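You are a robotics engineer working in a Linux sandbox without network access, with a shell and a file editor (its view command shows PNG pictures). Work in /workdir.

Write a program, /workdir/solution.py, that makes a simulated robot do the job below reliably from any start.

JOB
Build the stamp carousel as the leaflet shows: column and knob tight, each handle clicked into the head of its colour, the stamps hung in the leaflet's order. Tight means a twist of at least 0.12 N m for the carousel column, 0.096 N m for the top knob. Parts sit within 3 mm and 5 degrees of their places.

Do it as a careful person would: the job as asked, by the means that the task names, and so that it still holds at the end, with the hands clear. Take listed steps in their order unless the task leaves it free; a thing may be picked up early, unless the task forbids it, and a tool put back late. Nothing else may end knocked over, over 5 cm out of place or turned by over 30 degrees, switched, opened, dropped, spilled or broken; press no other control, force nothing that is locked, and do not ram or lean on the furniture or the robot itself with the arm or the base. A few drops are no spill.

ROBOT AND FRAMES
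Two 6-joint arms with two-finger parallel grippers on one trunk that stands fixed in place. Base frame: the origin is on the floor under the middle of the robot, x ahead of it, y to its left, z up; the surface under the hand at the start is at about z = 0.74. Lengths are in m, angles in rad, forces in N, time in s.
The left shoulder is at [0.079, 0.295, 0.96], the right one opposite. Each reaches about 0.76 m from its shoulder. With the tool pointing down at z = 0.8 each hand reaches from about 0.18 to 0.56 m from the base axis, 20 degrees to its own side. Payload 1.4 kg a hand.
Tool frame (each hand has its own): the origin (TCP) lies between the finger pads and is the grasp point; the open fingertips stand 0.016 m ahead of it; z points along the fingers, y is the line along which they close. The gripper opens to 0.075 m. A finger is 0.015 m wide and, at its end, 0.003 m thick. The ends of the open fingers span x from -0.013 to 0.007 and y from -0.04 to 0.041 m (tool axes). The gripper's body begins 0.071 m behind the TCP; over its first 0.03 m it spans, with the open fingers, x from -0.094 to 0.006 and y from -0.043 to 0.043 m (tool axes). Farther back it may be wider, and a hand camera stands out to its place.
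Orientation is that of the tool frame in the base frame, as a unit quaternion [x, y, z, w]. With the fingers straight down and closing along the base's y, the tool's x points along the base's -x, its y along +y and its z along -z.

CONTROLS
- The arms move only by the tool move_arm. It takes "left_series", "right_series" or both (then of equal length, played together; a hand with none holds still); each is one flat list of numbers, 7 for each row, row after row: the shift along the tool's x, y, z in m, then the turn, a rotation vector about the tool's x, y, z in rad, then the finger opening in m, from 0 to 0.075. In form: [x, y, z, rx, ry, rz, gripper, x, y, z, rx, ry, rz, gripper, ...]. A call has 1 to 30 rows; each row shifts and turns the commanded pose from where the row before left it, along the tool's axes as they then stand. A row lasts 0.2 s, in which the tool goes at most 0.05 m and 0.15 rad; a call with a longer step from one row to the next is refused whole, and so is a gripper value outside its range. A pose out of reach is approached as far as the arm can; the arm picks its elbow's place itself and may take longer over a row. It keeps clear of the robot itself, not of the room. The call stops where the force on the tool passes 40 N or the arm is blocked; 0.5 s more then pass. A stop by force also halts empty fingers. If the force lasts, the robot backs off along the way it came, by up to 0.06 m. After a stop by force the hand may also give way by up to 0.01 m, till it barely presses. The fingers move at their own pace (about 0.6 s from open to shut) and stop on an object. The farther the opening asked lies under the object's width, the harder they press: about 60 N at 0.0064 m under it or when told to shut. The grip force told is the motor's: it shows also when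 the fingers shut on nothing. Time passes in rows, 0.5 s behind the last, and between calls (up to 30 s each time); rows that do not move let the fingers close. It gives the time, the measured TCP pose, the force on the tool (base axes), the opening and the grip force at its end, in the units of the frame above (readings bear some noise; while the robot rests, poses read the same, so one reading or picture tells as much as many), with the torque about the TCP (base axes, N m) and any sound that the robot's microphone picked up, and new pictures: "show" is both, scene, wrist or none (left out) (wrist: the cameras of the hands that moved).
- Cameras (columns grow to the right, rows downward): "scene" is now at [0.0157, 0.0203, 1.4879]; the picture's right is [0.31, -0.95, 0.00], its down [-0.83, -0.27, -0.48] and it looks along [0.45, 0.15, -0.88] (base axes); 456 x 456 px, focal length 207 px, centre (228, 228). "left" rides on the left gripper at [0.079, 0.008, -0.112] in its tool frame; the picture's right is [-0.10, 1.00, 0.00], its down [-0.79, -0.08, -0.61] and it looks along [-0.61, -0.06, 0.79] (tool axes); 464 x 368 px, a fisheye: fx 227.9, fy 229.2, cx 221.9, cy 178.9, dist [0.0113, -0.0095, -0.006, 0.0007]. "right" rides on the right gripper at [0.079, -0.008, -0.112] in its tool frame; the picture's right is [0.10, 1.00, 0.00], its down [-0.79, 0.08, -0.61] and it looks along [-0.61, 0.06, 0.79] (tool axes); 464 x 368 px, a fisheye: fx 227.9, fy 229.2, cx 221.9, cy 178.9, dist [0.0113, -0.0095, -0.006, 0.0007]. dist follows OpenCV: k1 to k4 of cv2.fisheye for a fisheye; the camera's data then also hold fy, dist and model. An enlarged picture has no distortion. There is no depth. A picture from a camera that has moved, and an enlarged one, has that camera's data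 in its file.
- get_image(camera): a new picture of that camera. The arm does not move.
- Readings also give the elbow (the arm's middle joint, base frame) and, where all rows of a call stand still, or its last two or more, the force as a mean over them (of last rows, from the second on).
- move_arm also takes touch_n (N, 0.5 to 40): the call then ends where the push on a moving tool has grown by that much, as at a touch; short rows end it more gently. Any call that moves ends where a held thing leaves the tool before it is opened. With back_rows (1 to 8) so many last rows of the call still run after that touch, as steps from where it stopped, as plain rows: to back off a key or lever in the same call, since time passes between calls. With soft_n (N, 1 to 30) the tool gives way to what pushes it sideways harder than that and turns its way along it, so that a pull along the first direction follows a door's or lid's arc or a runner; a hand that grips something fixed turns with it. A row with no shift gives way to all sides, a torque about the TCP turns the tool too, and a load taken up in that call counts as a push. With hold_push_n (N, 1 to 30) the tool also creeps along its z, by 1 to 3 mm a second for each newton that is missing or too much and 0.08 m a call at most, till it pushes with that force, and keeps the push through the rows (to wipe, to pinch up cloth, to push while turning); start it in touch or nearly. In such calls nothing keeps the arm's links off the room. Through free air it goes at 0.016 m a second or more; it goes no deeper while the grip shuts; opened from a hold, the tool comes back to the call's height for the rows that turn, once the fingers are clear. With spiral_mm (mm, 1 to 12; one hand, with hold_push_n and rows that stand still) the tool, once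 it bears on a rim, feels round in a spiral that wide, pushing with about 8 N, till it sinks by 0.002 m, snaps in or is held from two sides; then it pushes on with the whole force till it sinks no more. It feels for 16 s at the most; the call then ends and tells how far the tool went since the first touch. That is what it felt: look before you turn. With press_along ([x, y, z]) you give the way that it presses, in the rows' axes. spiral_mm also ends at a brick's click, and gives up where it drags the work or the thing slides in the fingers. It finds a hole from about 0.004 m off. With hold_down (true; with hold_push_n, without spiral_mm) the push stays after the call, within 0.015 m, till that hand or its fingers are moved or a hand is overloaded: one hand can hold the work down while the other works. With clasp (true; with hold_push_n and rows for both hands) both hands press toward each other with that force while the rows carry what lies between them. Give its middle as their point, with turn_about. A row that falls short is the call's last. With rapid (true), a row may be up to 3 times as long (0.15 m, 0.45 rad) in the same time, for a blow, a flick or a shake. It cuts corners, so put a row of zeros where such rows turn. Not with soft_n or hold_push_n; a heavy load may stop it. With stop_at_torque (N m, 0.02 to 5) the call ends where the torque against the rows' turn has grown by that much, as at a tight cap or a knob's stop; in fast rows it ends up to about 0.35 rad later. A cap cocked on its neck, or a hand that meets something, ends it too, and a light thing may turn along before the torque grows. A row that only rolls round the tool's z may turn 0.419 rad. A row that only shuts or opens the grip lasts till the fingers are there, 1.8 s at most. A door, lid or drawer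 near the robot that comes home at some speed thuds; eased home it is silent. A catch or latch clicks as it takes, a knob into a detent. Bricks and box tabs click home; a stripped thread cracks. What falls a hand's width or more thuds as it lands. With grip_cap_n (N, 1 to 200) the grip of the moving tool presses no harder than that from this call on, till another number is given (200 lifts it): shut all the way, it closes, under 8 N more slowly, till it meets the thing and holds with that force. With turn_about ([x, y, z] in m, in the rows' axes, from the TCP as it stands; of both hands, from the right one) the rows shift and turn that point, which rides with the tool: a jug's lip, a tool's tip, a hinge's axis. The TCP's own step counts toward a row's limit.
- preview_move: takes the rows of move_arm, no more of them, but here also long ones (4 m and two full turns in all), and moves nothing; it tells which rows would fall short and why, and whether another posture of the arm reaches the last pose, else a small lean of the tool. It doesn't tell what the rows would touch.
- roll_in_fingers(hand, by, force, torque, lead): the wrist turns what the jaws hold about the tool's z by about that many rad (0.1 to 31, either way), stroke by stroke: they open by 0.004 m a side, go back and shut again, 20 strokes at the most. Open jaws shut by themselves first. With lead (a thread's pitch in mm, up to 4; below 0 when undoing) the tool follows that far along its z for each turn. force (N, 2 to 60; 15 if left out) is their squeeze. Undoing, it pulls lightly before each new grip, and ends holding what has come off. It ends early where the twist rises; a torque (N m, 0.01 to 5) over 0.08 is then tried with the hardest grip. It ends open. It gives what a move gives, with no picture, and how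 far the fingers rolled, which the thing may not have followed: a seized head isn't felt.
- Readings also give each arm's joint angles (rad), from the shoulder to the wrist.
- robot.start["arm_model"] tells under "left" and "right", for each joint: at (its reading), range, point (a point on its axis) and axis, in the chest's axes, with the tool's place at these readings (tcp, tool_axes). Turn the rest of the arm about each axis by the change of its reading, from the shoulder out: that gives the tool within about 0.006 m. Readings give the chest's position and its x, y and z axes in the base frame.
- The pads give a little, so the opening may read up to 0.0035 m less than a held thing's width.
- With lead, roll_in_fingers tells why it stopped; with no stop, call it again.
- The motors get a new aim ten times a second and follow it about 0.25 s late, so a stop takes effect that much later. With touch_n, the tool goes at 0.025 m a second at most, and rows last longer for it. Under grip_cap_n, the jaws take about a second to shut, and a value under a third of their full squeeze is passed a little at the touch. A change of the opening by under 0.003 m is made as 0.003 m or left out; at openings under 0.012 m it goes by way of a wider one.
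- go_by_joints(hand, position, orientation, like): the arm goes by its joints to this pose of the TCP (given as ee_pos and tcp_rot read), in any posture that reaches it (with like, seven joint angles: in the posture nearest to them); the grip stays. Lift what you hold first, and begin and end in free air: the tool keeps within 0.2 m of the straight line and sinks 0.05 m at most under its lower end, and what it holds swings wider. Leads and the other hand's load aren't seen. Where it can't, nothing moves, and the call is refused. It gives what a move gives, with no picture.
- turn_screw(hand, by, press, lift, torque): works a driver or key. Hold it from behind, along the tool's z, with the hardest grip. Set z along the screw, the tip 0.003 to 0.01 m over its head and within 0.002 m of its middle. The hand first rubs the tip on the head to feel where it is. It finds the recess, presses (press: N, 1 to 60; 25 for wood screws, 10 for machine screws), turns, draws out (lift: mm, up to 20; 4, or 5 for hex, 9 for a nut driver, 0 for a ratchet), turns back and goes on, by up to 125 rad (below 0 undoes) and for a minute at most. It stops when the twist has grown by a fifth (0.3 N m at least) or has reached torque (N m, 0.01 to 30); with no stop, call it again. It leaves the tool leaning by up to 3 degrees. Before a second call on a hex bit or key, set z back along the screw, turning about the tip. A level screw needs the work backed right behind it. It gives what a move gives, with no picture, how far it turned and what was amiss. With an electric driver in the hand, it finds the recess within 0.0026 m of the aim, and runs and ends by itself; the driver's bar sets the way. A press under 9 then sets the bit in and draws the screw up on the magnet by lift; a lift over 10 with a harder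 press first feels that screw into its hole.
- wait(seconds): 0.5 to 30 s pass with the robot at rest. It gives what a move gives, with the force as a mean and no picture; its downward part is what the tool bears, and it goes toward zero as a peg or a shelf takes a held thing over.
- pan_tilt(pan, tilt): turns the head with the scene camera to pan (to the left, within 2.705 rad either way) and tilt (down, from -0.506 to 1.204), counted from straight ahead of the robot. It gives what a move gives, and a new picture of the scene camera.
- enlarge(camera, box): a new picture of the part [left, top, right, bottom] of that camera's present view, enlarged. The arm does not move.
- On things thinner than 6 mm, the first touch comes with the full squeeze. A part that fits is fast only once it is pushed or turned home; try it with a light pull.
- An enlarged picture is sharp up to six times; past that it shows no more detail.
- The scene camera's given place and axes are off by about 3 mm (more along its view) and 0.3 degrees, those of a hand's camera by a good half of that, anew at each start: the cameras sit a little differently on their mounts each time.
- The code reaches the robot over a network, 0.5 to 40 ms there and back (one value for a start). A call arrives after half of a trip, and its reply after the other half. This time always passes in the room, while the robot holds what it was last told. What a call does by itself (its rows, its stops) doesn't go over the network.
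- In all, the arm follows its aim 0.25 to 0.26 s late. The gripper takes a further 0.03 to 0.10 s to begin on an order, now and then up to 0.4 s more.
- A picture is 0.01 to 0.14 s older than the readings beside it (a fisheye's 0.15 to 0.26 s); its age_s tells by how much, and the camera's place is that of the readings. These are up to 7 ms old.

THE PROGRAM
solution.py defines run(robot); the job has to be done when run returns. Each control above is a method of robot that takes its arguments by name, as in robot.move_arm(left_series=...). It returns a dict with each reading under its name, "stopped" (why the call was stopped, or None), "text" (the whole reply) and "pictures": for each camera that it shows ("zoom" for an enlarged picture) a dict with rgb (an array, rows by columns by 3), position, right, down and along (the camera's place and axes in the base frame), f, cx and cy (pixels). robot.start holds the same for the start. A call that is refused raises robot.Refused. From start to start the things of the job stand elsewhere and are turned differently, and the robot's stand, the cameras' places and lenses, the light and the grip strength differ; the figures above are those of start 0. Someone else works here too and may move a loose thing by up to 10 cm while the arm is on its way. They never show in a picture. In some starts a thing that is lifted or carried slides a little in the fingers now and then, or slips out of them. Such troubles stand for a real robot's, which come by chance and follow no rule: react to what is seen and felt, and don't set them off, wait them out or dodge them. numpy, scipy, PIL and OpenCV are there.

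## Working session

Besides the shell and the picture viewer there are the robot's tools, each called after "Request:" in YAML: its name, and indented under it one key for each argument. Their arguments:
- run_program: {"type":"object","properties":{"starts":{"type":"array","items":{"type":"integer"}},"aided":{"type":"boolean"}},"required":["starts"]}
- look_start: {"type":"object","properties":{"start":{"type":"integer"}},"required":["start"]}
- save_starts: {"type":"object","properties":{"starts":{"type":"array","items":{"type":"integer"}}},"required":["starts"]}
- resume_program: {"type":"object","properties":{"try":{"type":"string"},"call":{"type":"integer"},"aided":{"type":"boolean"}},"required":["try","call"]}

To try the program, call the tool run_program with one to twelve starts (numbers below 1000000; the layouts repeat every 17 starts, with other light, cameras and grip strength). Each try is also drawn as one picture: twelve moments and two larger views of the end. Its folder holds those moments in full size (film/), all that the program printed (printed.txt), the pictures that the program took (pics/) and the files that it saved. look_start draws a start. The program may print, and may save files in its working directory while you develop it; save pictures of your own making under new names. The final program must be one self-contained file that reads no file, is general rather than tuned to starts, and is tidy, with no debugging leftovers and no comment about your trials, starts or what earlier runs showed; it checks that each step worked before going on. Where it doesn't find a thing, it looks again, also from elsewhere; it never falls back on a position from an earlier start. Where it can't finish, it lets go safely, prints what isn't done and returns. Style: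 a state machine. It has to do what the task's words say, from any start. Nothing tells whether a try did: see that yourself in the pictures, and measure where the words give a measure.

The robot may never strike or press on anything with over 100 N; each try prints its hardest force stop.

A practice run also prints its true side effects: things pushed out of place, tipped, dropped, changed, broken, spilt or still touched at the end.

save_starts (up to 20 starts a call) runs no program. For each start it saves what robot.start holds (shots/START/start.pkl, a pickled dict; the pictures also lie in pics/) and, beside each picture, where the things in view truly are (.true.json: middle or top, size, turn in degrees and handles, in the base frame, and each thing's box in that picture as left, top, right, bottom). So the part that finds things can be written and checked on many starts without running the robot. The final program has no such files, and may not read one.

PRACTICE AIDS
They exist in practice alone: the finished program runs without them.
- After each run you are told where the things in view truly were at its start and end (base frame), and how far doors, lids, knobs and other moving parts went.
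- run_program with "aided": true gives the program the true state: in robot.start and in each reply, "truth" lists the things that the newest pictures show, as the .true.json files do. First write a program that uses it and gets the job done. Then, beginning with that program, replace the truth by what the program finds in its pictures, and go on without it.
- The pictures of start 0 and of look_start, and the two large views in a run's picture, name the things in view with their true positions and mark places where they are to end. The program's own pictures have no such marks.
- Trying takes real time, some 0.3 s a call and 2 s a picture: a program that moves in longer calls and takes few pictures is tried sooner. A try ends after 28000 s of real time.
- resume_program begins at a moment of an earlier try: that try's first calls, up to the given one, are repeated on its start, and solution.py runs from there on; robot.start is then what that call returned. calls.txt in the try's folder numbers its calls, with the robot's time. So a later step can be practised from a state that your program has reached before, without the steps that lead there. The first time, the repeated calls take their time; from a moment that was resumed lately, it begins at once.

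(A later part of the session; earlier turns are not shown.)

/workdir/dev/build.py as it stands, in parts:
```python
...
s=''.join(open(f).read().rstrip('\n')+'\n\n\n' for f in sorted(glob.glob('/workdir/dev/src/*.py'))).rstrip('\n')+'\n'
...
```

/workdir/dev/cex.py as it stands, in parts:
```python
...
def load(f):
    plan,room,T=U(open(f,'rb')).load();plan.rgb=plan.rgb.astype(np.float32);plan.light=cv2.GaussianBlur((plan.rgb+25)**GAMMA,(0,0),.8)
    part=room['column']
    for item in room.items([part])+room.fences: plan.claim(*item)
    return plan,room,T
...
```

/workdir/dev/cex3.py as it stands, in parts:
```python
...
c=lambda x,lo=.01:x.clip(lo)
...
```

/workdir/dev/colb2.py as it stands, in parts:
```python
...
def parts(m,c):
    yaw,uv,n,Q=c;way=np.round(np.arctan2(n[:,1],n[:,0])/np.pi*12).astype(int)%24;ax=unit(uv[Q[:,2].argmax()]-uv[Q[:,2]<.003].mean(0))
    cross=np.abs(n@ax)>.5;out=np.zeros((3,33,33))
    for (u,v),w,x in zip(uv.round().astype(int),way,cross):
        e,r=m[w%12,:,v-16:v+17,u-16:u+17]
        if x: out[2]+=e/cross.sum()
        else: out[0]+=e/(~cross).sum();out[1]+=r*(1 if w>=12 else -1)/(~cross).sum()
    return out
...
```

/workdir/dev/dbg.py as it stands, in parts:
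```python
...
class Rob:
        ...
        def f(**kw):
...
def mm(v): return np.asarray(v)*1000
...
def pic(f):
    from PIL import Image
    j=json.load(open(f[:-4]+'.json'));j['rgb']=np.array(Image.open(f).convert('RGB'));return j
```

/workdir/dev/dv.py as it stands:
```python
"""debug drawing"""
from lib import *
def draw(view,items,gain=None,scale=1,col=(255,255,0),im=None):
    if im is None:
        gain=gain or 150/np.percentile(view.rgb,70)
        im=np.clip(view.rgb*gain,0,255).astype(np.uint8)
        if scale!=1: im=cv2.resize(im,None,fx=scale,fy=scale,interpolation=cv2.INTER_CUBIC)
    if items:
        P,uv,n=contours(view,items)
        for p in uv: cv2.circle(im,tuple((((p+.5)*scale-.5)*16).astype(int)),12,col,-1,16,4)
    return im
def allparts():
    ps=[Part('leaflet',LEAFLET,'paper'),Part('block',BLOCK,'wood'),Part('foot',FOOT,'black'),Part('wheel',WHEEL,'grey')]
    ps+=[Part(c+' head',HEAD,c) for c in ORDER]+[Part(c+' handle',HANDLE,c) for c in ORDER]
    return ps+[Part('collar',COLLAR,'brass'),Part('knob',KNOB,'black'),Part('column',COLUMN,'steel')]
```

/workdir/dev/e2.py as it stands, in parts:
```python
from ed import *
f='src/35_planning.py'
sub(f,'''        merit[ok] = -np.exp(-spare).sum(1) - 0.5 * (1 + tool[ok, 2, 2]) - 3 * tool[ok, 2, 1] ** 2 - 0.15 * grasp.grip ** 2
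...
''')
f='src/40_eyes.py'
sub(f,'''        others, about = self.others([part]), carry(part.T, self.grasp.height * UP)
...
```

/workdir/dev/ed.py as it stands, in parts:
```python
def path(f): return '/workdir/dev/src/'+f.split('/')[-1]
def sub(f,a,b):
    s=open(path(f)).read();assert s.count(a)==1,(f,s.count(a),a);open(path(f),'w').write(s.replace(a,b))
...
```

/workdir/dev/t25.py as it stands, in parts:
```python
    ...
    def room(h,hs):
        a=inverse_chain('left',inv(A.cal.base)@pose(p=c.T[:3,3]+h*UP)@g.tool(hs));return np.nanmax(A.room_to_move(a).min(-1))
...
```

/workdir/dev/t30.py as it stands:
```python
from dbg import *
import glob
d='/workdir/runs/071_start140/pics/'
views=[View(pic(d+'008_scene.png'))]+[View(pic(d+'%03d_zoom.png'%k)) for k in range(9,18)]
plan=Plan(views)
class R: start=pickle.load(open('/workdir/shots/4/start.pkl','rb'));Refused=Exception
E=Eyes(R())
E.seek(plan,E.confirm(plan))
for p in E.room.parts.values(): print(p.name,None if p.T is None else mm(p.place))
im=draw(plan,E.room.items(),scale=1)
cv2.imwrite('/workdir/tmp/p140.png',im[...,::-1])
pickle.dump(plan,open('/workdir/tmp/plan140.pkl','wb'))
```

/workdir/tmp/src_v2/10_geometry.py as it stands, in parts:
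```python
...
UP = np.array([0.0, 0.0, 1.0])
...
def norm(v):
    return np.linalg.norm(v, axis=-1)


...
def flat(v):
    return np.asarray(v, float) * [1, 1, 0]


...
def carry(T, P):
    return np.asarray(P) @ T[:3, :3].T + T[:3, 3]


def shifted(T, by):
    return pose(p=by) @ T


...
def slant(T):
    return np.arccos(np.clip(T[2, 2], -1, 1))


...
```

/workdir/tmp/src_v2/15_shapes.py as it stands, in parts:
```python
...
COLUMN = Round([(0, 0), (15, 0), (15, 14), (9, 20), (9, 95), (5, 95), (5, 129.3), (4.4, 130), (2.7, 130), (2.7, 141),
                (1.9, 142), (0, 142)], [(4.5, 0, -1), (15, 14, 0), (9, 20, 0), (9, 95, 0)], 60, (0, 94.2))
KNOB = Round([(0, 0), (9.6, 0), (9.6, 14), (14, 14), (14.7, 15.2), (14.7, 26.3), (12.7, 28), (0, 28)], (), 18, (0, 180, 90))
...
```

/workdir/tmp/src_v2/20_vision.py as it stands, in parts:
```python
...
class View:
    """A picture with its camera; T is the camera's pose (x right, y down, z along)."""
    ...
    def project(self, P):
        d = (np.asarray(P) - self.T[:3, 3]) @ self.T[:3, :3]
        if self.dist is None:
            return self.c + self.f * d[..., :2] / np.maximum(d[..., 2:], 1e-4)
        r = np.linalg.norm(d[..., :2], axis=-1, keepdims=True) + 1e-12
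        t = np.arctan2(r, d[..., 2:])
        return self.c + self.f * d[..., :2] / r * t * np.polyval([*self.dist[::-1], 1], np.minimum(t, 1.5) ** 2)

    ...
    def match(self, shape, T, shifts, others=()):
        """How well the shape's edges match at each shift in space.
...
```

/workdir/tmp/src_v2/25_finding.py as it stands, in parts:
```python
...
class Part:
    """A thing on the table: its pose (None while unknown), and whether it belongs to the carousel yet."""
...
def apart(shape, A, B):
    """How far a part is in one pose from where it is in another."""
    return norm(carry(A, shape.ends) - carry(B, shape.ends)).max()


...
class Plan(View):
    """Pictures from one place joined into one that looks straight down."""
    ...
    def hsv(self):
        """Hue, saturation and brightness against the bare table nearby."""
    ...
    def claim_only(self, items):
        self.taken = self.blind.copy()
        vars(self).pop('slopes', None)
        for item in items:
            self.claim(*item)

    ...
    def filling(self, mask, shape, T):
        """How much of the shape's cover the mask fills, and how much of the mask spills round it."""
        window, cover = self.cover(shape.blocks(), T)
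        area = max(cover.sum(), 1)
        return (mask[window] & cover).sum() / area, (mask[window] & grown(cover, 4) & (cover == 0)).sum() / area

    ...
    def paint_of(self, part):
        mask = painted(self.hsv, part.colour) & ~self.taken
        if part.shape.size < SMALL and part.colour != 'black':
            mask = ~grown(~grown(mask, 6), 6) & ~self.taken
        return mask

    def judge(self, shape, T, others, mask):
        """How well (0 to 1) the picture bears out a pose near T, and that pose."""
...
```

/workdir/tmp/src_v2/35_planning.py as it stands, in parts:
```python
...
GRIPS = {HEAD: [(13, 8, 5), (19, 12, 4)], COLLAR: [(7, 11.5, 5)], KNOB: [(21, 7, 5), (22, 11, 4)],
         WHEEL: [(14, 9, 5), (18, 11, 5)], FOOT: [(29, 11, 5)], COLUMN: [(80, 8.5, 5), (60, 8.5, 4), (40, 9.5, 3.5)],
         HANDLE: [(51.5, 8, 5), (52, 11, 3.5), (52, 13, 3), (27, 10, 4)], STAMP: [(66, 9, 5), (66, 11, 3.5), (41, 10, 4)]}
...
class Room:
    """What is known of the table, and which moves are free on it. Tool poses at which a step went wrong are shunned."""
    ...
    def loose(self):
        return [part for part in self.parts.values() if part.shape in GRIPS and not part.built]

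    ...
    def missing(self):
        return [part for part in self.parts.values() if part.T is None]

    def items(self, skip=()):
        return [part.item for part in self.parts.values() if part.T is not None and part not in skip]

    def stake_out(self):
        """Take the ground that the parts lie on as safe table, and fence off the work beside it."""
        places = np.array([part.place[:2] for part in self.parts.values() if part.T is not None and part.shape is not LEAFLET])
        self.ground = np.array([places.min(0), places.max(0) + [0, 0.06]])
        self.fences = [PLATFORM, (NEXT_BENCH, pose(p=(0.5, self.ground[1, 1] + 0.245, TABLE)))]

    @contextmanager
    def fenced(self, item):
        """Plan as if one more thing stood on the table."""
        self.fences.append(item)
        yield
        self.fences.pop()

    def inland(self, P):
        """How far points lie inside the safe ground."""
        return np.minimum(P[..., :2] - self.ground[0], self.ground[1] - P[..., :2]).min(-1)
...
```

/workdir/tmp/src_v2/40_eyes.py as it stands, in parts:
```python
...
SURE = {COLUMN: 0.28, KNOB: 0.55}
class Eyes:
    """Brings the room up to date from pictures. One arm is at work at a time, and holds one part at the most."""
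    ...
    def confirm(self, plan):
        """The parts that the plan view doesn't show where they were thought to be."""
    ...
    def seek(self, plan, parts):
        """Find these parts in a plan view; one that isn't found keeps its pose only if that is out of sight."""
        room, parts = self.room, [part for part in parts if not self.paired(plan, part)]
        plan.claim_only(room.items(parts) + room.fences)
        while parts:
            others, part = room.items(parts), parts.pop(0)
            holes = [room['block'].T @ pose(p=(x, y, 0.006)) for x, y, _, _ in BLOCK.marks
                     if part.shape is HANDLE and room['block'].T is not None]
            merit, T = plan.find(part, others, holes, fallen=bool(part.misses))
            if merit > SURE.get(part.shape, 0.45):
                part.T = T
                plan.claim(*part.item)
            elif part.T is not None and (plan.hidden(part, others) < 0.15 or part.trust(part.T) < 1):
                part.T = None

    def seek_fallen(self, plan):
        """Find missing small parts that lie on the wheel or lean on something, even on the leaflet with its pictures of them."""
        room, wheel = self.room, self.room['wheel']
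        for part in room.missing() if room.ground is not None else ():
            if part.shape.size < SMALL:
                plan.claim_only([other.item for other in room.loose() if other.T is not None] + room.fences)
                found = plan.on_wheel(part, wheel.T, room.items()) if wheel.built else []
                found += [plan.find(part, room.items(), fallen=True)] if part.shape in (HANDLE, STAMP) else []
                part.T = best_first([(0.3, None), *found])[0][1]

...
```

```bash
cd /workdir && cat dev/src/30_arm.py; cat dev/ed.py; cat dev/chk.py; ls shots; df -h /workdir | tail -1
```

```text
# ---------------------------------------------------------------- one arm

class Setback(Exception):
    """A step did not go as meant; the job looks round and takes it up again."""


STIFFNESS = np.array([80, 80, 80, 12, 10, 10])


class Calibration:
    """How the true arm differs from its readings, learnt from sightings by the hand camera.

    A joint has an offset, sags under the arm's weight, gives under its motor's pull (the aim less the reading),
    and has play."""

    BASE, MOUNT, OFFSET, SAG, GIVE, PLAY = (slice(6 * k, 6 * k + 6) for k in range(6))
    USUAL = np.r_[np.zeros(18), 0, 0, 0, 3, 2, 0, -250, -90, -40, -150, -180, -150, 1.5, 0, 0, 1.5, 1.2, 1] / 1000
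    SPREAD = np.r_[20, 20, 20, 25, 25, 25, 1.5, 1.5, 1.5, 3, 3, 3, 30, 40, 40, 60, 60, 60,
                   0.1, 1.5, 2, 5, 5, 3, 70, 40, 30, 60, 60, 60, 0.5, 0.1, 0.1, 1.5, 1.5, 1.5] / 1000

    def __init__(self, side):
        self.side, self.sightings = side, []
        self.use(self.USUAL.copy())

    def use(self, x):
        self.x = x
        self.base = moved(np.eye(4), x[self.BASE], SHOULDER[self.side])
        self.mount = camera_mount(self.side) @ moved(np.eye(4), x[self.MOUNT], np.zeros(3))

    def causes(self, q, pull):
        load = gravity_load(self.side, q)
        return np.array([np.ones(6), load, pull, np.tanh((load / STIFFNESS - pull) / [0.0015, 1, 1, 0.005, 0.005, 0.005])])

    def error(self, causes):
        return (self.x[12:].reshape(4, 6) * causes).sum(0)

    def learn(self, q, pull, camera, info):
        floor = np.diag(np.repeat([0.0004, 0.0015], 3) ** 2)
        info = np.linalg.inv(np.linalg.inv(info + np.eye(6)) + floor)
        self.sightings = self.sightings[:10] + self.sightings[10:][-30:] + [(q, self.causes(q, pull), camera, info)]
        for _ in range(4 if len(self.sightings) < 10 else 1):
            H = np.diag(self.SPREAD ** -2.0)
            b = H @ (self.USUAL - self.x)
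            for q, causes, camera, info in self.sightings:
                a = q + self.error(causes)
                own = chain(self.side, a)[0] @ self.mount
                T = self.base @ own
                Jq = np.kron(np.eye(2), self.base[:3, :3]) @ jacobian(self.side, a, own[:3, 3])
                Jb = np.eye(6)
                Jb[:3, 3:] = np.cross(np.eye(3), T[:3, 3] - SHOULDER[self.side]).T
                J = np.hstack([Jb, np.kron(np.eye(2), T[:3, :3]), *(Jq * cause for cause in causes)])
                miss = np.r_[camera[:3, 3] - T[:3, 3], rotvec(camera[:3, :3] @ T[:3, :3].T)]
                W = info / (1 + miss @ info @ miss / 30)
                H, b = H + J.T @ W @ J, b + J.T @ W @ miss
            self.use(self.x + np.linalg.solve(H, b))


class Arm:
    """Moves one arm in true joint angles (a), making up for its friction and its calibration."""

    LEAST_STEP = np.array([1.0, 7.0, 4.0, 3.0, 3.0, 2.0]) / 1000
    EARLY = np.array([0, 0, 0, 0.4, 0.5, 0.5])
    RESTING = np.array([0.5, 0, 0, 0, 0.3, 0.3])

    # How far a motor's aim must lead its reading, plainly and for each N m of load, and how far that load makes it droop.
    FRICTION, LOAD_FRICTION, DROOP = np.array([(9.5, 7.2, 4.2, 10.1, 11.5, 11.4), (0, 1.9, 1.8, 6, 13, 0), (0, 0.4, 0.5, 1, 6.6, 0)]) / 1000

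    def __init__(self, robot, side):
        self.robot, self.side, self.cal = robot, side, Calibration(side)
        self.trim = np.zeros((2, 6))
        self.take_readings(robot.start)
        self.grip, self.weight, self.clicked = min(self.opening, 0.075), 0.0, False
        self.reset_aim()

    def take_readings(self, reply):
        self.q, self.opening, self.reply = read_joints(self.side, reply), reply[self.side + '_opening'], reply

    @property
    def a(self):
        return self.q + self.cal.error(self.cal.causes(self.q, self.aim - self.q))

    @property
    def T(self):
        return self.pose_at(self.a)

    @property
    def camera(self):
        return self.T @ self.cal.mount

    def pose_at(self, a):
        return self.cal.base @ chain(self.side, a)[0]

    def room_to_move(self, a):
        """How far each joint is from its ends. The straighter the elbow, the farther the wrist may be from where it is read."""
        q = a - self.cal.x[Calibration.OFFSET]
        room = np.minimum(np.minimum(q, a) - LOWEST, HIGHEST - np.maximum(q, a))
        room[..., 3] -= 0.04 / np.maximum(a[..., 2] - FORE_BEND, 0.2)
        return room

    def joints_for(self, T, spare=0.035):
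        a = inverse_chain(self.side, inv(self.cal.base) @ T)
        return np.where(np.all(self.room_to_move(a) > spare, -1)[..., None], a, np.nan)

    def send(self, aims, grip, **options):
        """Command the motors through these angles. Long steps are split, and no rounding of a row is left to add up."""
        rows = []
        for aim in aims:
            aim = np.clip(aim, LOWEST - [0, 0, 0.08, 0, 0, 0] + 0.004, HIGHEST - 0.004)
            for count in range(1, 40):
                T = chain(self.side, np.linspace(self.aim, aim, count + 1))[0]
                steps = inv(T[:-1]) @ T[1:]
                if norm(steps[:, :3, 3]).max() < 0.048 and norm(rotvec(steps[:, :3, :3])).max() < 0.145:
                    break
            for goal in T[1:]:
                step = inv(self.told) @ goal
                rows.append(np.r_[step[:3, 3], rotvec(step[:3, :3]), grip].round(4))
                self.told = self.told @ pose(rot(rows[-1][3:6]), rows[-1][:3])
            self.aim = aim
        self.grip = grip
        for first in range(0, len(rows), 30):
            self.take_readings(self.robot.move_arm(**{self.side + '_series': np.ravel(rows[first:first + 30]).tolist()}, **options))
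            self.clicked |= any(word in str(self.reply.get('heard')) for word in ('snap', 'click'))
            reason = self.reply['stopped'] or 'out of reach' in self.reply['text'] and 'a pose is out of reach'
            if reason:
                self.reset_aim()
                raise Setback('the %s arm stopped: %s' % (self.side, reason))

    def reset_aim(self):
        """Set the commanded pose to where the arm is, which also clears the drift that many relative rows add up to."""
        T = chain(self.side, self.q)[0]
        position, orientation = T[:3, 3].round(4), Rot.from_matrix(T[:3, :3]).as_quat().round(4)
        self.aim, self.told = self.q, pose(Rot.from_quat(orientation).as_matrix(), position)
        with suppress(self.robot.Refused):
            self.take_readings(self.robot.go_by_joints(hand=self.side, position=position.tolist(), orientation=orientation.tolist()))

    def aim_for(self, a, force, way):
        """The aims that bring the joints to these true angles, each moving its way, while the tool gives a force."""
        torque, load = jacobian(self.side, a)[:3].T @ (force + self.weight * UP), gravity_load(self.side, a)
        pull = torque / STIFFNESS
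        lead = way * (self.FRICTION + self.LOAD_FRICTION * np.abs(load - torque)) - self.DROOP * load
        lead += (self.trim * [1 + way, 1 - way]).mean(0)
        return a + pull + lead - self.cal.error(self.cal.causes(a - self.cal.x[Calibration.OFFSET], pull))

    def follow(self, path, grip=None, force=(0, 0, 0), dwell=2, **options):
        """Lead each motor past its friction along true joint angles. Gives what each fell short by, and its last run."""
        aims, way, now, run = [], self.RESTING, self.a, np.zeros(6)
        for a in path:
            step = np.where(np.abs(a - now) > 0.0007, a - now, 0)
            way = np.where(step, np.sign(step), way)
            now, run = now + step, np.where(step * run < 0, 0, run) + step
            aims.append(self.aim_for(now, force, way))
        aims = list(aims + self.EARLY * np.diff([*path, path[-1]], axis=0))
        aims += [aims[-1]] * dwell + [self.aim_for(now, force, self.RESTING)]
        self.send(aims, self.grip if grip is None else grip, **options)
        return now - self.a, run

    def move(self, path, grip=None, least=0.008, gain=0.1, **options):
        """Follow a path through free air, and learn the friction from what it falls short by."""
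        short, run = self.follow(path, grip, **options)
        if np.abs(short).max() > 0.09 or norm(jacobian(self.side, self.a)[:3] @ short) > 0.02:
            self.reset_aim()
            raise Setback('the %s arm did not get to where it was sent' % self.side)
        self.trim = np.clip(self.trim + gain * np.clip(short, -0.008, 0.008) * [run > least, run < -least], -0.02, 0.02)

    def line(self, T, about=(0, 0, 0), step=0.006, partly=False):
        """Joint angles on a straight way to the tool pose T, or on as much of it as is in reach."""
        path = self.joints_for(slide(self.T, T, about, step), 0.0)
        reached = ~np.isnan(path).any(1)
        if not (partly or reached.all()):
            raise Setback('a straight move is out of reach of the %s arm' % self.side)
        return path[reached] if reached.any() else self.a[None]

    def settle(self, T, about):
        """Bring a point of the tool over its place in T by small steps of as few joints as will do."""
        scale, trim = np.array([1, 1, 0.35, 0.04, 0.04, 0.02]), self.trim
        for within in np.linspace(0.0007, 0.0021, 7):
            now = self.T
            miss = scale * np.r_[carry(T, about) - carry(now, about), rotvec(T[:3, :3] @ now[:3, :3].T)]
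            if norm(miss[:3]) < within and norm(miss[3:]) < 1.4 * within:
                break
            a = self.a
            J = scale[:, None] * (np.kron(np.eye(2), self.cal.base[:3, :3]) @
                                  jacobian(self.side, a, carry(chain(self.side, a)[0], about)))
            steps = []
            for used in (np.arange(1, 64)[:, None] >> np.arange(6)) & 1:
                step = np.linalg.lstsq(J * used, miss, rcond=None)[0] * used
                doubt = used * (0.001 + np.maximum(self.LEAST_STEP - np.abs(step), 0))
                steps.append((np.sum((J @ step - miss) ** 2) + np.sum((J * doubt) ** 2), step))
            self.move([a + min(steps, key=lambda entry: entry[0])[1]], least=0.001, gain=0.4)
        self.trim = trim

    def take_aim(self, tip, goal, within=0.0004):
        """Set the arm so that the shoulder alone would lower a point of the tool to the goal. Gives the angles there.

        Short steps stick, so a joint that is off backs away and takes a run-up."""
        extra = np.zeros(6)
        for left in range(8, -1, -1):
            a = self.a
            point = carry(chain(self.side, a)[0], tip)
            J = self.cal.base[:3, :3] @ jacobian(self.side, a, point)[:3]
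            levers = np.cross(unit(J[:, 0]), unit(J[:, 1])) @ J
            used = [0, 1, 3 if abs(levers[3]) > 0.5 * abs(levers[2]) else 2]
            step = np.zeros(6)
            step[used] = np.linalg.solve(J[:, used], goal - carry(self.cal.base, point))
            if np.abs(step).max() > 0.08:
                raise Setback('the %s arm is not where it should be' % self.side)
            levers[:2] = norm(J[:, 0]), 0
            off = np.abs(step * levers) > within * (1 + (left < 4) / 2)
            if not left or not off.any():
                return a + step * (np.arange(6) == 1)
            run_up = 0.004 * off * np.where(J[2] > 0.02, 1, -1)
            self.follow([a + (step + extra) * off + k * run_up for k in (3, 3, 2, 1, 0)], dwell=1)
            extra += 0.5 * off * np.clip(a + step - self.a, -0.008, 0.008)

    def paced(self, corners, step=0.035, turn=0.12):
        """Joint angles for each row through the corners, easing in and out."""
        corners = np.array([self.a, *corners])
        fine = np.concatenate([corners[:1]] + [np.linspace(a, b, 9)[1:] for a, b in zip(corners, corners[1:])])
        T = chain(self.side, fine)[0]
        steps = inv(T[:-1]) @ T[1:]
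        time = np.r_[0, np.cumsum(np.maximum(norm(steps[:, :3, 3]) / step, norm(rotvec(steps[:, :3, :3])) / turn) + 1e-9)]
        t = np.linspace(0, 1, int(time[-1] * 1.2) + 3)[1:]
        t = time[-1] * (t - 0.8 * np.sin(2 * np.pi * t) / (2 * np.pi) * np.abs(1 - 2 * t))
        return np.stack([np.interp(t, time, fine[:, j]) for j in range(6)], 1)

    def picture(self):
        """A picture from the hand. It is older than the readings, so it counts only once these have stood still."""
        for _ in range(5):
            before = self.q
            self.send([self.aim], self.grip, show='wrist')
            if np.abs(self.q - before).max() < 0.003:
                break
        return self.reply['pictures'][self.side]

    def set_grip(self, opening, **options):
        self.send([self.aim] * 2, opening, **options)
def path(f): return '/workdir/dev/src/'+f.split('/')[-1]
def sub(f,a,b):
    s=open(path(f)).read();assert s.count(a)==1,(f,s.count(a),a);open(path(f),'w').write(s.replace(a,b))
def between(f,a,b,new):
    s=open(path(f)).read();assert s.count(a)==1,(f,s.count(a),a);i=s.index(a);j=s.index(b,i+1) if b else len(s)
    open(path(f),'w').write(s[:i]+new+s[j:])
import ast,builtins,re,sys
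src=open('/workdir/dev/lib.py').read();t=ast.parse(src)
import importlib;lib=importlib.import_module('lib')
import dis,types
def walk(c):
    for i in dis.get_instructions(c):
        if i.opname=='LOAD_GLOBAL' and not hasattr(lib,i.argval) and not hasattr(builtins,i.argval): print('undefined',i.argval,'in',c.co_qualname)
    for k in c.co_consts:
        if isinstance(k,types.CodeType): walk(k)
walk(compile(src,'lib','exec'))
defs=[n.name for n in ast.walk(t) if isinstance(n,(ast.FunctionDef,ast.ClassDef))]+[n for n in vars(lib) if n.isupper()]
for d in sorted(set(defs)):
    if len(re.findall(r'\b%s\b'%d,src))<2 and not d.startswith(('on_','__')): print('unused',d)
attrs={n.attr for n in ast.walk(t) if isinstance(n,ast.Attribute) and isinstance(n.value,ast.Name) and n.value.id in('self','arm','room','part','plan','view','grasp')}
sets={n.attr for n in ast.walk(t) if isinstance(n,ast.Attribute) and isinstance(n.ctx,ast.Store)}|set(defs)|{n.id for n in ast.walk(t) if isinstance(n,ast.Name) and isinstance(n.ctx,ast.Store)}
print('attrs never set',attrs-sets)
print('longest line',max(map(len,src.split('\n'))),'lines',src.count('\n'))
0
1
10
11
12
13
14
15
16
2
3
4
5
6
7
8
9
/dev/vda        252G   16G   66G  20% /
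```

```bash
cd /workdir/dev && cat lay.py | head -50; ls /workdir/runs/070_start120 /workdir/runs/070_start120/ck | head -40; ls /workdir/tmp | head -100 | tr '\n' ' '; head -c 900 /workdir/shots/4/pics/000_scene.true.json
```

```text
from dv import *; from ds import *; from pl import *
import sys
ims=[]
for s in map(int,sys.argv[1:]):
    L=load(s); P=Plan([View(p) for p in L if p['tag'] in('wide','map','leaflet')])
    im=draw(P,[])
    for h in SHOULDER:
        c=P.project(SHOULDER[h]*[1,1,0]+.75*UP)
        for r in (.3,.45,.6): cv2.circle(im,tuple(c.astype(int)),int(r*1000),(255,255,255) if h=='left' else (255,255,0),1,16)
    im=im[200:860,20:1080].copy();cv2.putText(im,str(s),(10,50),0,1.6,(255,0,0),3)
    ims.append(im)
grid(ims,3,scale=.55)
/workdir/runs/070_start120:
calls.txt
ck
film
film.png
log.txt
moves.txt
pics
pics.txt
printed.txt
solution.py
v

/workdir/runs/070_start120/ck:
1008.pkl
1019.pkl
1027.pkl
104.pkl
1043.pkl
1054.pkl
1070.pkl
1081.pkl
1113.pkl
1124.pkl
1131.pkl
1146.pkl
1157.pkl
122.pkl
133.pkl
151.pkl
16.pkl
162.pkl
185.pkl
196.pkl
2.pkl
210.pkl
221.pkl
238.pkl
321.pkl
332.pkl
a.txt b.txt cal_0.pkl cal_1.pkl cal_10.pkl cal_11.pkl cal_12.pkl cal_13.pkl cal_14.pkl cal_15.pkl cal_16.pkl cal_2.pkl cal_3.pkl cal_4.pkl cal_5.pkl cal_6.pkl cal_7.pkl cal_8.pkl cal_9.pkl cds_050_start18_0.pkl cds_050_start18_4.pkl cds_050_start20_0.pkl cds_050_start20_3.pkl cds_050_start21_0.pkl cds_050_start21_1.pkl cds_050_start22_0.pkl cds_050_start22_1.pkl cds_050_start23_0.pkl cds_050_start23_4.pkl cds_050_start25_0.pkl cds_050_start25_7.pkl cds_050_start25_8.pkl cds_052_start34_0.pkl cds_052_start34_2.pkl cds_052_start35_0.pkl cds_052_start35_4.pkl cds_052_start36_0.pkl cds_052_start36_3.pkl cds_052_start36_4.pkl cds_052_start39_0.pkl cds_052_start39_1.pkl cds_052_start40_0.pkl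 cds_052_start40_5.pkl cds_052_start41_0.pkl cds_052_start41_2.pkl cds_052_start42_0.pkl cds_052_start42_6.pkl cds_052_start42_7.pkl cds_052_start43_0.pkl cds_052_start43_4.pkl cds_052_start43_5.pkl cds_052_start44_0.pkl cds_052_start44_2.pkl cds_052_start44_4.pkl cds_052_start45_0.pkl cds_052_start45_3.pkl cds_052_start46_0.pkl cds_052_start46_4.pkl cds_052_start46_5.pkl cds_052_start47_0.pkl cds_052_start47_2.pkl cds_056_start48_0.pkl cds_056_start48_1.pkl cds_056_start49_0.pkl cds_056_start49_2.pkl cds_056_start50_0.pkl cds_056_start50_3.pkl cds_056_start51_0.pkl cds_056_start51_2.pkl cds_056_start53_0.pkl cds_056_start53_3.pkl cds_056_start53_4.pkl cds_056_start54_0.pkl cds_056_start54_4.pkl cds_056_start55_0.pkl cds_056_start56_0.pkl cds_056_start56_1.pkl cds_056_start59_0.pkl cds_056_start59_6.pkl cds_056_start59_7.pkl cds_056_start62_0.pkl cds_056_start62_3.pkl cds_056_start63_0.pkl cds_056_start64_0.pkl cds_056_start64_1.pkl cex0.pkl cex1.pkl colb.pkl det.txt f1.txt f2.txt fake_0.txt fake_12.txt fake_14.txt fake_2.txt fake_3.txt fake_6.txt fake_8.txt fake_9.txt fing.pkl {"time_s": 0.0, "things": [{"name": "carousel foot", "centre": [0.387, 0.126, 0.757], "size": [0.112, 0.112, 0.034], "yaw": -2.0, "tilt": 0, "foot_top_z": [0.74, 0.774], "box": [204, 213, 231, 239]}, {"name": "stamp wheel", "centre": [0.299, 0.315, 0.752], "size": [0.159, 0.16, 0.024], "yaw": 163.0, "tilt": 0, "foot_top_z": [0.74, 0.764], "box": [146, 220, 186, 257]}, {"name": "brass collar", "centre": [0.258, 0.153, 0.745], "size": [0.024, 0.024, 0.011], "yaw": 158.0, "tilt": 0, "foot_top_z": [0.74, 0.751], "box": [200, 251, 207, 258]}, {"name": "stamp head", "centre": [0.671, -0.225, 0.752], "size": [0.03, 0.03, 0.024], "yaw": 176.0, "tilt": 0, "foot_top_z": [0.74, 0.764]}, {"name": "stamp head",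 "centre": [0.35, -0.127, 0.752], "size": [0.03, 0.03, 0.024], "yaw": 40.0, "tilt": 0, "foot_top_z": [0.74, 0.764], "box": [275, 239, 284, 249]}, {"name": "stamp head", "centre": [0.426, -0.242
```

```bash
cd /workdir/dev && python3 - <<'E'
from ed import *
sub('35_planning.py',"return [part for part in self.parts.values() if part.shape in GRIPS and not part.built]",
 "return [part for part in self.parts.values() if part.shape in GRIPS and part.T is not None and not part.built]")
sub('35_planning.py','''    @contextmanager
    def fenced(self, item):''','''    def surroundings(self):
        """What pictures show beside the work: the fences, less the margin that is kept from the robot's platform."""
        return [(shape, shifted(T, (-0.02, 0, 0))) for shape, T in self.fences]

    @contextmanager
    def fenced(self, item):''')
sub('40_eyes.py',"plan.claim_only(room.items(parts) + room.fences)","plan.claim_only(room.items(parts) + room.surroundings())")
sub('40_eyes.py',"plan.claim_only([other.item for other in room.loose() if other.T is not None] + room.fences)","plan.claim_only([other.item for other in room.loose()] + room.surroundings())")
E
python3 build.py && python3 t30.py | grep -E "blue|knob|column" && cat > t33.py <<'E'
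"""first surveys of past runs: merits of the finds, and distance from the same layout's first result"""
from dbg import *
import glob
cv2.setNumThreads(1)
class R: start=pickle.load(open('/workdir/shots/4/start.pkl','rb'));Refused=Exception
M={}
f0=Plan.find
def find(self,part,*a,**k):
    r=f0(self,part,*a,**k);M[part.name]=r[0];return r
Plan.find=find
runs=[r for r in sorted(os.listdir('/workdir/runs')) if r[:3] in('052','056','057','058','063','064','067','070','071')]
k,n=map(int,sys.argv[1:3])
for r in runs[::-1][k::n]:
    d='/workdir/runs/%s/pics/'%r;fs=sorted(glob.glob(d+'*.png'),key=lambda f:int(os.path.basename(f).split('_')[0]))
    i=next(i for i,f in enumerate(fs) if f.endswith('scene.png') and fs[i+1].endswith('zoom.png'))
    j=next(j for j in range(i+1,len(fs)) if not fs[j].endswith('zoom.png'))
    plan=Plan([View(pic(f)) for f in fs[i:j]]);E=Eyes(R());M.clear()
    E.seek(plan,E.confirm(plan))
    pickle.dump({p.name:(p.T,M.get(p.name)) for p in E.room.parts.values()},open('/workdir/tmp/first/%s.pkl'%r,'wb'))
E
mkdir -p /workdir/tmp/first; (OMP_NUM_THREADS=1 OPENBLAS_NUM_THREADS=1 python3 t33.py 0 2 > /workdir/tmp/f0.log 2>&1 &); (OMP_NUM_THREADS=1 OPENBLAS_NUM_THREADS=1 python3 t33.py 1 2 > /workdir/tmp/f1.log 2>&1 &); sleep 120; ls /workdir/tmp/first | wc -l; cat /workdir/tmp/f0.log
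```

```text
blue head [209.  22. 752.]
blue handle [ 485.3 -237.2  753.6]
knob [240.4  94.  758. ]
column [449.7 275.6 751.6]
12
```

```bash
sleep 560; ls /workdir/tmp/first | wc -l; tail -3 /workdir/tmp/fake_0.txt | cut -c1-400
```

```text
74
Not done: column, wheel, collar, knob, red stamp, orange stamp, yellow stamp, green stamp, blue stamp, purple stamp
## 2 38s site None n 6 worst -1.8 
   gh[L0 -75 -0.2 -0.3]>39,-12 foot[L0 15 -1.3]drag26 column[L2 -95 -1.8 -0.4]>46,23 column[L1 -55 -0.8 -0.5]>39,14 column[L0 0 -0.3 -0.2]IN column[L0 0 -0.2 -0.2]IN
```

```bash
sleep 400; ls /workdir/tmp/first | wc -l; pgrep -f t33.py; cat /workdir/tmp/f0.log /workdir/tmp/f1.log
```

```text
108
```

```bash
cd /workdir/dev && cat > t34.py <<'E'
from dbg import *
import glob,collections
L=collections.defaultdict(list)
for f in sorted(glob.glob('/workdir/tmp/first/*.pkl')):
    s=int(f.split('start')[1][:-4]);L[s%17].append((s,pickle.load(open(f,'rb'))))
sh={p.name:p.shape for p in Room().parts.values()}
low=[]
for k in sorted(L):
    for n in sh:
        P=np.array([carry(d[n][0],sh[n].bulb) if d[n][0] is not None else [np.nan]*3 for s,d in L[k]]);med=np.nanmedian(P,0)
        for (s,d),p in zip(L[k],P):
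            e=norm(p-med)
            if not e<0.02: print('layout',k,'start',s,n,'off',mm(e),d[n][1])
            low.append(((d[n][1] or 0)-SURE.get(sh[n],.5),k,s,n))
for x in sorted(low)[:30]: print('%.2f layout %d start %d %s'%x)
E
python3 t34.py
```

```text
layout 13 start 47 knob off nan 0.27709734576737677
-0.27 layout 13 start 47 knob
0.02 layout 0 start 34 knob
0.02 layout 0 start 17 knob
0.03 layout 0 start 51 knob
0.04 layout 4 start 55 column
0.04 layout 6 start 40 column
0.06 layout 6 start 74 column
0.06 layout 0 start 68 column
0.07 layout 6 start 142 column
0.07 layout 16 start 33 column
0.07 layout 6 start 125 column
0.08 layout 6 start 57 column
0.08 layout 5 start 90 column
0.08 layout 16 start 50 column
0.08 layout 15 start 66 green handle
0.08 layout 15 start 100 green handle
0.08 layout 1 start 137 column
0.08 layout 1 start 52 column
0.08 layout 15 start 83 green handle
0.08 layout 3 start 88 column
0.09 layout 13 start 47 green handle
0.09 layout 13 start 30 green handle
0.09 layout 0 start 68 knob
0.09 layout 14 start 48 column
0.09 layout 6 start 91 column
0.09 layout 15 start 134 green handle
0.10 layout 15 start 32 green handle
0.10 layout 5 start 56 column
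0.10 layout 0 start 51 column
0.10 layout 13 start 98 green handle
```

```bash
cd /workdir/dev && cat > t35.py <<'E'
from dbg import *
import glob
def first(r):
    d='/workdir/runs/%s/pics/'%r;fs=sorted(glob.glob(d+'*.png'),key=lambda f:int(os.path.basename(f).split('_')[0]))
    i=next(i for i,f in enumerate(fs) if f.endswith('scene.png') and fs[i+1].endswith('zoom.png'))
    j=next(j for j in range(i+1,len(fs)) if not fs[j].endswith('zoom.png'))
    return Plan([View(pic(f)) for f in fs[i:j]])
if __name__=='__main__':
  rows=[]
  for s,at in ((47,(.614,.023)),(149,(.614,.023)),(34,(.551,.052)),(136,(.551,.052))):
    r=[x for x in os.listdir('/workdir/tmp/first') if x.endswith('start%d.pkl'%s)][-1][:-4]
    plan=first(r);d=pickle.load(open('/workdir/tmp/first/%s.pkl'%r,'rb'));room=Room()
    for n in d: room[n].T=d[n][0]
    u,v=plan.project(np.r_[at,.755]).astype(int);w=np.s_[v-55:v+55,u-55:u+55]
    plan.claim_only(room.items([room['knob'],room['column']])+room.surroundings())
    a=draw(plan,room.items(),scale=1)[w];b=plan.rgb.astype(np.uint8)[w].copy();c=b.copy();c[plan.paint_of(room['knob'])[w]]=(255,0,255)
    print(r,d['knob'][1],plan.hsv[v,u],None if d['knob'][0] is None else (slant(d['knob'][0]),mm(d['knob'][0][:3,3])))
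    rows.append(np.vstack([a,b,c]))
  cv2.imwrite('/workdir/tmp/k.png',cv2.resize(np.hstack(rows),None,fx=2.6,fy=2.6)[...,::-1])
E
python3 t35.py; cat /workdir/runs/052_start47/printed.txt | head; grep -n "knob" /workdir/runs/052_start47/log.txt | head -5
```

```text
052_start47 0.27709734576737677 [212.    0.1   0.4] None
071_start149 0.9343289264624823 [215.6   0.1   0.4] (np.float64(0.0), array([612.1,  23.7, 740. ]))
052_start34 0.5715701065254589 [216.4   0.1   0.5] (np.float64(0.0), array([551.6,  52.5, 740. ]))
071_start136 0.6619975471429785 [209.7   0.1   0.4] (np.float64(0.0), array([550.8,  48.3, 740. ]))
[316] Setback: the knob is not where it was
[812] Setback: the right arm did not get to where it was sent
[824] Setback: the right arm did not get to where it was sent
[1155] The stamp carousel is built.
calls 1155 robot 2101 s real 2845 s
17:  [50] sought knob: (array([609.9,  23.4, 758. ]), 'tilt 0', None)
142:== [279] LOOK ['knob']  robot 569 s, real 846 s
144:== [289] MOUNT ['knob']  robot 573 s, real 857 s
145:  [289] take knob left grip 0 lean 45 merit -0.29 at [609.9  23.4 758. ]
147:  [291] sight knob 0.91 [-0.2  0.3 -0.  -0. ]
```

View /workdir/tmp/k.png

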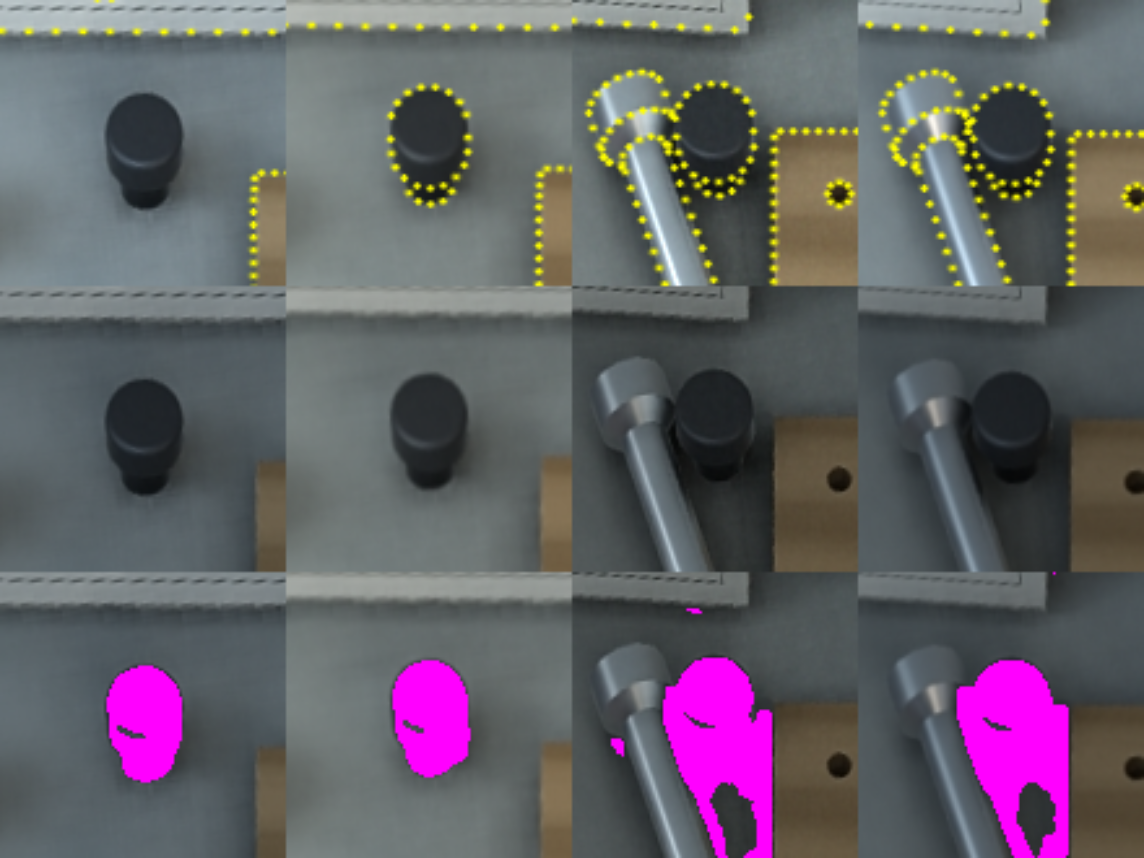

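```bash
cd /workdir/dev && cat > t36.py <<'E'
"""true and best false merits per part, with the fences known"""
from t35 import *
cv2.setNumThreads(1)
k,n=map(int,sys.argv[1:3])
runs=sorted(x[:-4] for x in os.listdir('/workdir/tmp/first'))[::-1][:68]
out={}
for r in runs[k::n]:
    plan=first(r);d=pickle.load(open('/workdir/tmp/first/%s.pkl'%r,'rb'));room=Room()
    for nme in d: room[nme].T=d[nme][0]
    if room.missing(): continue
    room.stake_out();res={}
    p=room['knob'];plan.claim_only(room.items([p,room['column']])+room.surroundings());mask=plan.paint_of(p)
    m,T=plan.judge(*p.item,room.items([p]),mask);res['ktrue']=(m,*plan.filling(mask,KNOB,T))
    plan.claim_only(room.items()+room.surroundings())
    for nme in ('knob','column','collar','green handle','green head','yellow head','orange handle','blue head','foot','wheel'):
        q=Part(nme,room[nme].shape,room[nme].colour);m,T=plan.find(q,room.items())
        res[nme]=(d[nme][1],m,None if T is None else (carry(T,q.shape.bulb),plan.filling(plan.paint_of(q),q.shape,T)))
    out[r]=res
pickle.dump(out,open('/workdir/tmp/false_%d.pkl'%k,'wb'))
E
export OMP_NUM_THREADS=1 OPENBLAS_NUM_THREADS=1; python3 t36.py 0 2 & python3 t36.py 1 2; wait; python3 - <<'E'
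import pickle,numpy as np
np.set_printoptions(precision=2,suppress=True,linewidth=200)
o={**pickle.load(open('/workdir/tmp/false_0.pkl','rb')),**pickle.load(open('/workdir/tmp/false_1.pkl','rb'))}
print(len(o))
print('knob true',np.array(sorted(v['ktrue'] for v in o.values())[:8]))
for n in list(next(iter(o.values())))[1:]:
    print(n,'true low',np.sort([v[n][0] for v in o.values()])[:5],'false high',np.sort([v[n][1] for v in o.values()])[::-1][:8])
for r,v in sorted(o.items(),key=lambda e:-e[1]['knob'][1])[:6]: print(r,v['knob'][1],v['knob'][2])
E
```

```text
68
knob true [[0.66 0.98 0.31]
 [0.67 0.95 0.3 ]
 [0.67 0.95 0.3 ]
 [0.74 0.95 0.3 ]
 [0.85 0.91 0.09]
 [0.87 0.9  0.08]
 [0.87 0.83 0.07]
 [0.89 0.88 0.06]]
knob true low [0.64 0.65 0.66 0.72 0.83] false high [0.33 0.32 0.31 0.3  0.27 0.26 0.26 0.25]
column true low [0.34 0.34 0.35 0.35 0.36] false high [0.34 0.33 0.33 0.33 0.32 0.32 0.32 0.31]
collar true low [0.93 0.94 0.94 0.94 0.95] false high [0.12 0.11 0.1  0.1  0.1  0.09 0.09 0.09]
green handle true low [0.58 0.58 0.58 0.59 0.6 ] false high [0. 0. 0. 0. 0. 0. 0. 0.]
green head true low [0.71 0.75 0.76 0.77 0.78] false high [0. 0. 0. 0. 0. 0. 0. 0.]
yellow head true low [0.76 0.76 0.77 0.8  0.8 ] false high [0. 0. 0. 0. 0. 0. 0. 0.]
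orange handle true low [0.66 0.66 0.67 0.7  0.71] false high [0. 0. 0. 0. 0. 0. 0. 0.]
blue head true low [0.76 0.77 0.77 0.79 0.83] false high [0. 0. 0. 0. 0. 0. 0. 0.]
foot true low [0.94 0.94 0.95 0.96 0.97] false high [0.23 0.22 0.21 0.21 0.2  0.19 0.19 0.18]
wheel true low [0.73 0.75 0.75 0.77 0.77] false high [0.17 0.17 0.17 0.16 0.16 0.16 0.16 0.15]
063_start79 0.3345686297882523 (array([ 0.69, -0.38,  0.75]), (np.float64(0.9192488262910798), np.float64(0.21502347417840376)))
064_start85 0.31985239108006963 (array([ 0.67, -0.32,  0.75]), (np.float64(0.8846153846153846), np.float64(0.25384615384615383)))
071_start140 0.30820533354174917 (array([ 0.29, -0.37,  0.75]), (np.float64(0.7200460829493087), np.float64(0.17857142857142858)))
067_start102 0.30140869990812535 (array([ 0.21, -0.03,  0.76]), (np.float64(0.8566221142162819), np.float64(0.17861482381530985)))
058_start68 0.2661144600319088 (array([ 0.2 , -0.14,  0.76]), (np.float64(0.9680851063829787), np.float64(0.3191489361702128)))
058_start61 0.25913781563544497 (array([ 0.68, -0.32,  0.75]), (np.float64(0.6843118383060636), np.float64(0.14629451395572665)))
```

```bash
cd /workdir/dev && python3 - <<'E'
import pickle,numpy as np
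np.set_printoptions(precision=2,suppress=True,linewidth=200)
o={**pickle.load(open('/workdir/tmp/false_0.pkl','rb')),**pickle.load(open('/workdir/tmp/false_1.pkl','rb'))}
for r,v in sorted(o.items(),key=lambda e:e[1]['column'][0]-e[1]['column'][1])[:12]: print(r,int(r.split('start')[1])%17,'%.2f %.2f'%v['column'][:2],v['column'][2][0])
E
```

```text
058_start68 0 0.34 0.33 [ 0.25 -0.17  0.75]
071_start137 1 0.36 0.33 [ 0.26 -0.22  0.75]
070_start125 6 0.35 0.29 [ 0.31 -0.18  0.75]
063_start74 6 0.34 0.27 [ 0.31 -0.18  0.75]
071_start142 6 0.35 0.27 [0.31 0.04 0.75]
064_start91 6 0.37 0.30 [ 0.23 -0.1   0.75]
064_start90 5 0.36 0.28 [ 0.23 -0.3   0.75]
064_start88 3 0.36 0.28 [ 0.31 -0.17  0.75]
067_start103 1 0.42 0.34 [ 0.27 -0.23  0.75]
070_start124 5 0.42 0.30 [ 0.22 -0.31  0.75]
063_start82 14 0.40 0.28 [ 0.23 -0.04  0.75]
070_start134 15 0.44 0.32 [ 0.31 -0.16  0.75]
```

```bash
cd /workdir/dev && cat > t37.py <<'E'
"""column: every judged candidate with the match of its continuation"""
from t35 import *
cv2.setNumThreads(1)
k,n=map(int,sys.argv[1:3])
runs=sorted(x[:-4] for x in os.listdir('/workdir/tmp/first'))[::-1]
out={};C=[]
j0=Plan.judge
def judge(self,shape,T,others,mask):
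    m,T=j0(self,shape,T,others,mask)
    ax=flat(T[:3,2]);side=np.cross(UP,ax)
    on=self.match(shape,T,np.array([s*0.15*ax+t*side for s in (1,-1) for t in (-.001,0,.001)]),others).reshape(2,3)
    C.append((m,T,on,self.filling(mask,shape,T)));return m,T
Plan.judge=judge
for r in runs[k::n]:
    plan=first(r);d=pickle.load(open('/workdir/tmp/first/%s.pkl'%r,'rb'));room=Room()
    for nme in d: room[nme].T=d[nme][0]
    p=room['column'];plan.claim_only(room.items([p])+room.surroundings());C.clear()
    plan.find(p,room.items([p]));out[r]=[(m,apart(COLUMN,T,p.T),slant(T),on,f,T[:3,3]) for m,T,on,f in C]
pickle.dump(out,open('/workdir/tmp/col_%d.pkl'%k,'wb'))
E
export OMP_NUM_THREADS=1 OPENBLAS_NUM_THREADS=1; time (python3 t37.py 0 2 & python3 t37.py 1 2; wait); cat > t38.py <<'E'
import pickle,numpy as np
np.set_printoptions(precision=2,suppress=True,linewidth=200)
o={**pickle.load(open('/workdir/tmp/col_0.pkl','rb')),**pickle.load(open('/workdir/tmp/col_1.pkl','rb'))}
for name,g in (('none',lambda on:0),('mean mid x1',lambda on:on[:,1].clip(0).mean()),('mean mid x2',lambda on:2*on[:,1].clip(0).mean()),('min mid x2',lambda on:2*on[:,1].clip(0).min()),('max mid x1',lambda on:on[:,1].clip(0).max()),('mean best x1',lambda on:on.max(1).clip(0).mean())):
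    t=[];f=[]
    for r,C in o.items():
        v=[(m-g(on) if s>1 else .8*m,d) for m,d,s,on,_,_ in C]
        t.append(max(m for m,d in v if d<.008));f.append(max([m for m,d in v if d>.03],default=0))
    t,f=np.array(t),np.array(f)
    print(name,'true low',np.sort(t)[:6],'false high',np.sort(f)[::-1][:6],'margins',np.sort(t-f)[:8])
E
python3 t38.py
```

```text
none true low [0.32 0.32 0.34 0.34 0.35 0.35] false high [0.39 0.38 0.37 0.37 0.37 0.37] margins [0.02 0.02 0.03 0.03 0.05 0.06 0.07 0.07]
mean mid x1 true low [0.29 0.31 0.32 0.33 0.33 0.33] false high [0.37 0.37 0.36 0.35 0.34 0.34] margins [0.01 0.02 0.02 0.03 0.05 0.06 0.07 0.07]
mean mid x2 true low [0.26 0.3  0.3  0.31 0.31 0.32] false high [0.37 0.35 0.34 0.33 0.33 0.32] margins [-0.01  0.01  0.03  0.04  0.04  0.04  0.07  0.07]
min mid x2 true low [0.29 0.3  0.3  0.31 0.32 0.32] false high [0.38 0.37 0.36 0.36 0.34 0.34] margins [0.   0.   0.01 0.02 0.04 0.04 0.07 0.07]
max mid x1 true low [0.28 0.31 0.32 0.33 0.33 0.33] false high [0.37 0.35 0.34 0.34 0.33 0.33] margins [0.01 0.02 0.03 0.04 0.05 0.06 0.07 0.08]
mean best x1 true low [0.29 0.31 0.32 0.33 0.33 0.33] false high [0.37 0.37 0.35 0.35 0.34 0.34] margins [0.01 0.02 0.02 0.03 0.05 0.06 0.07 0.07]
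real	8m13.913s
user	16m8.802s
sys	0m3.457s
```

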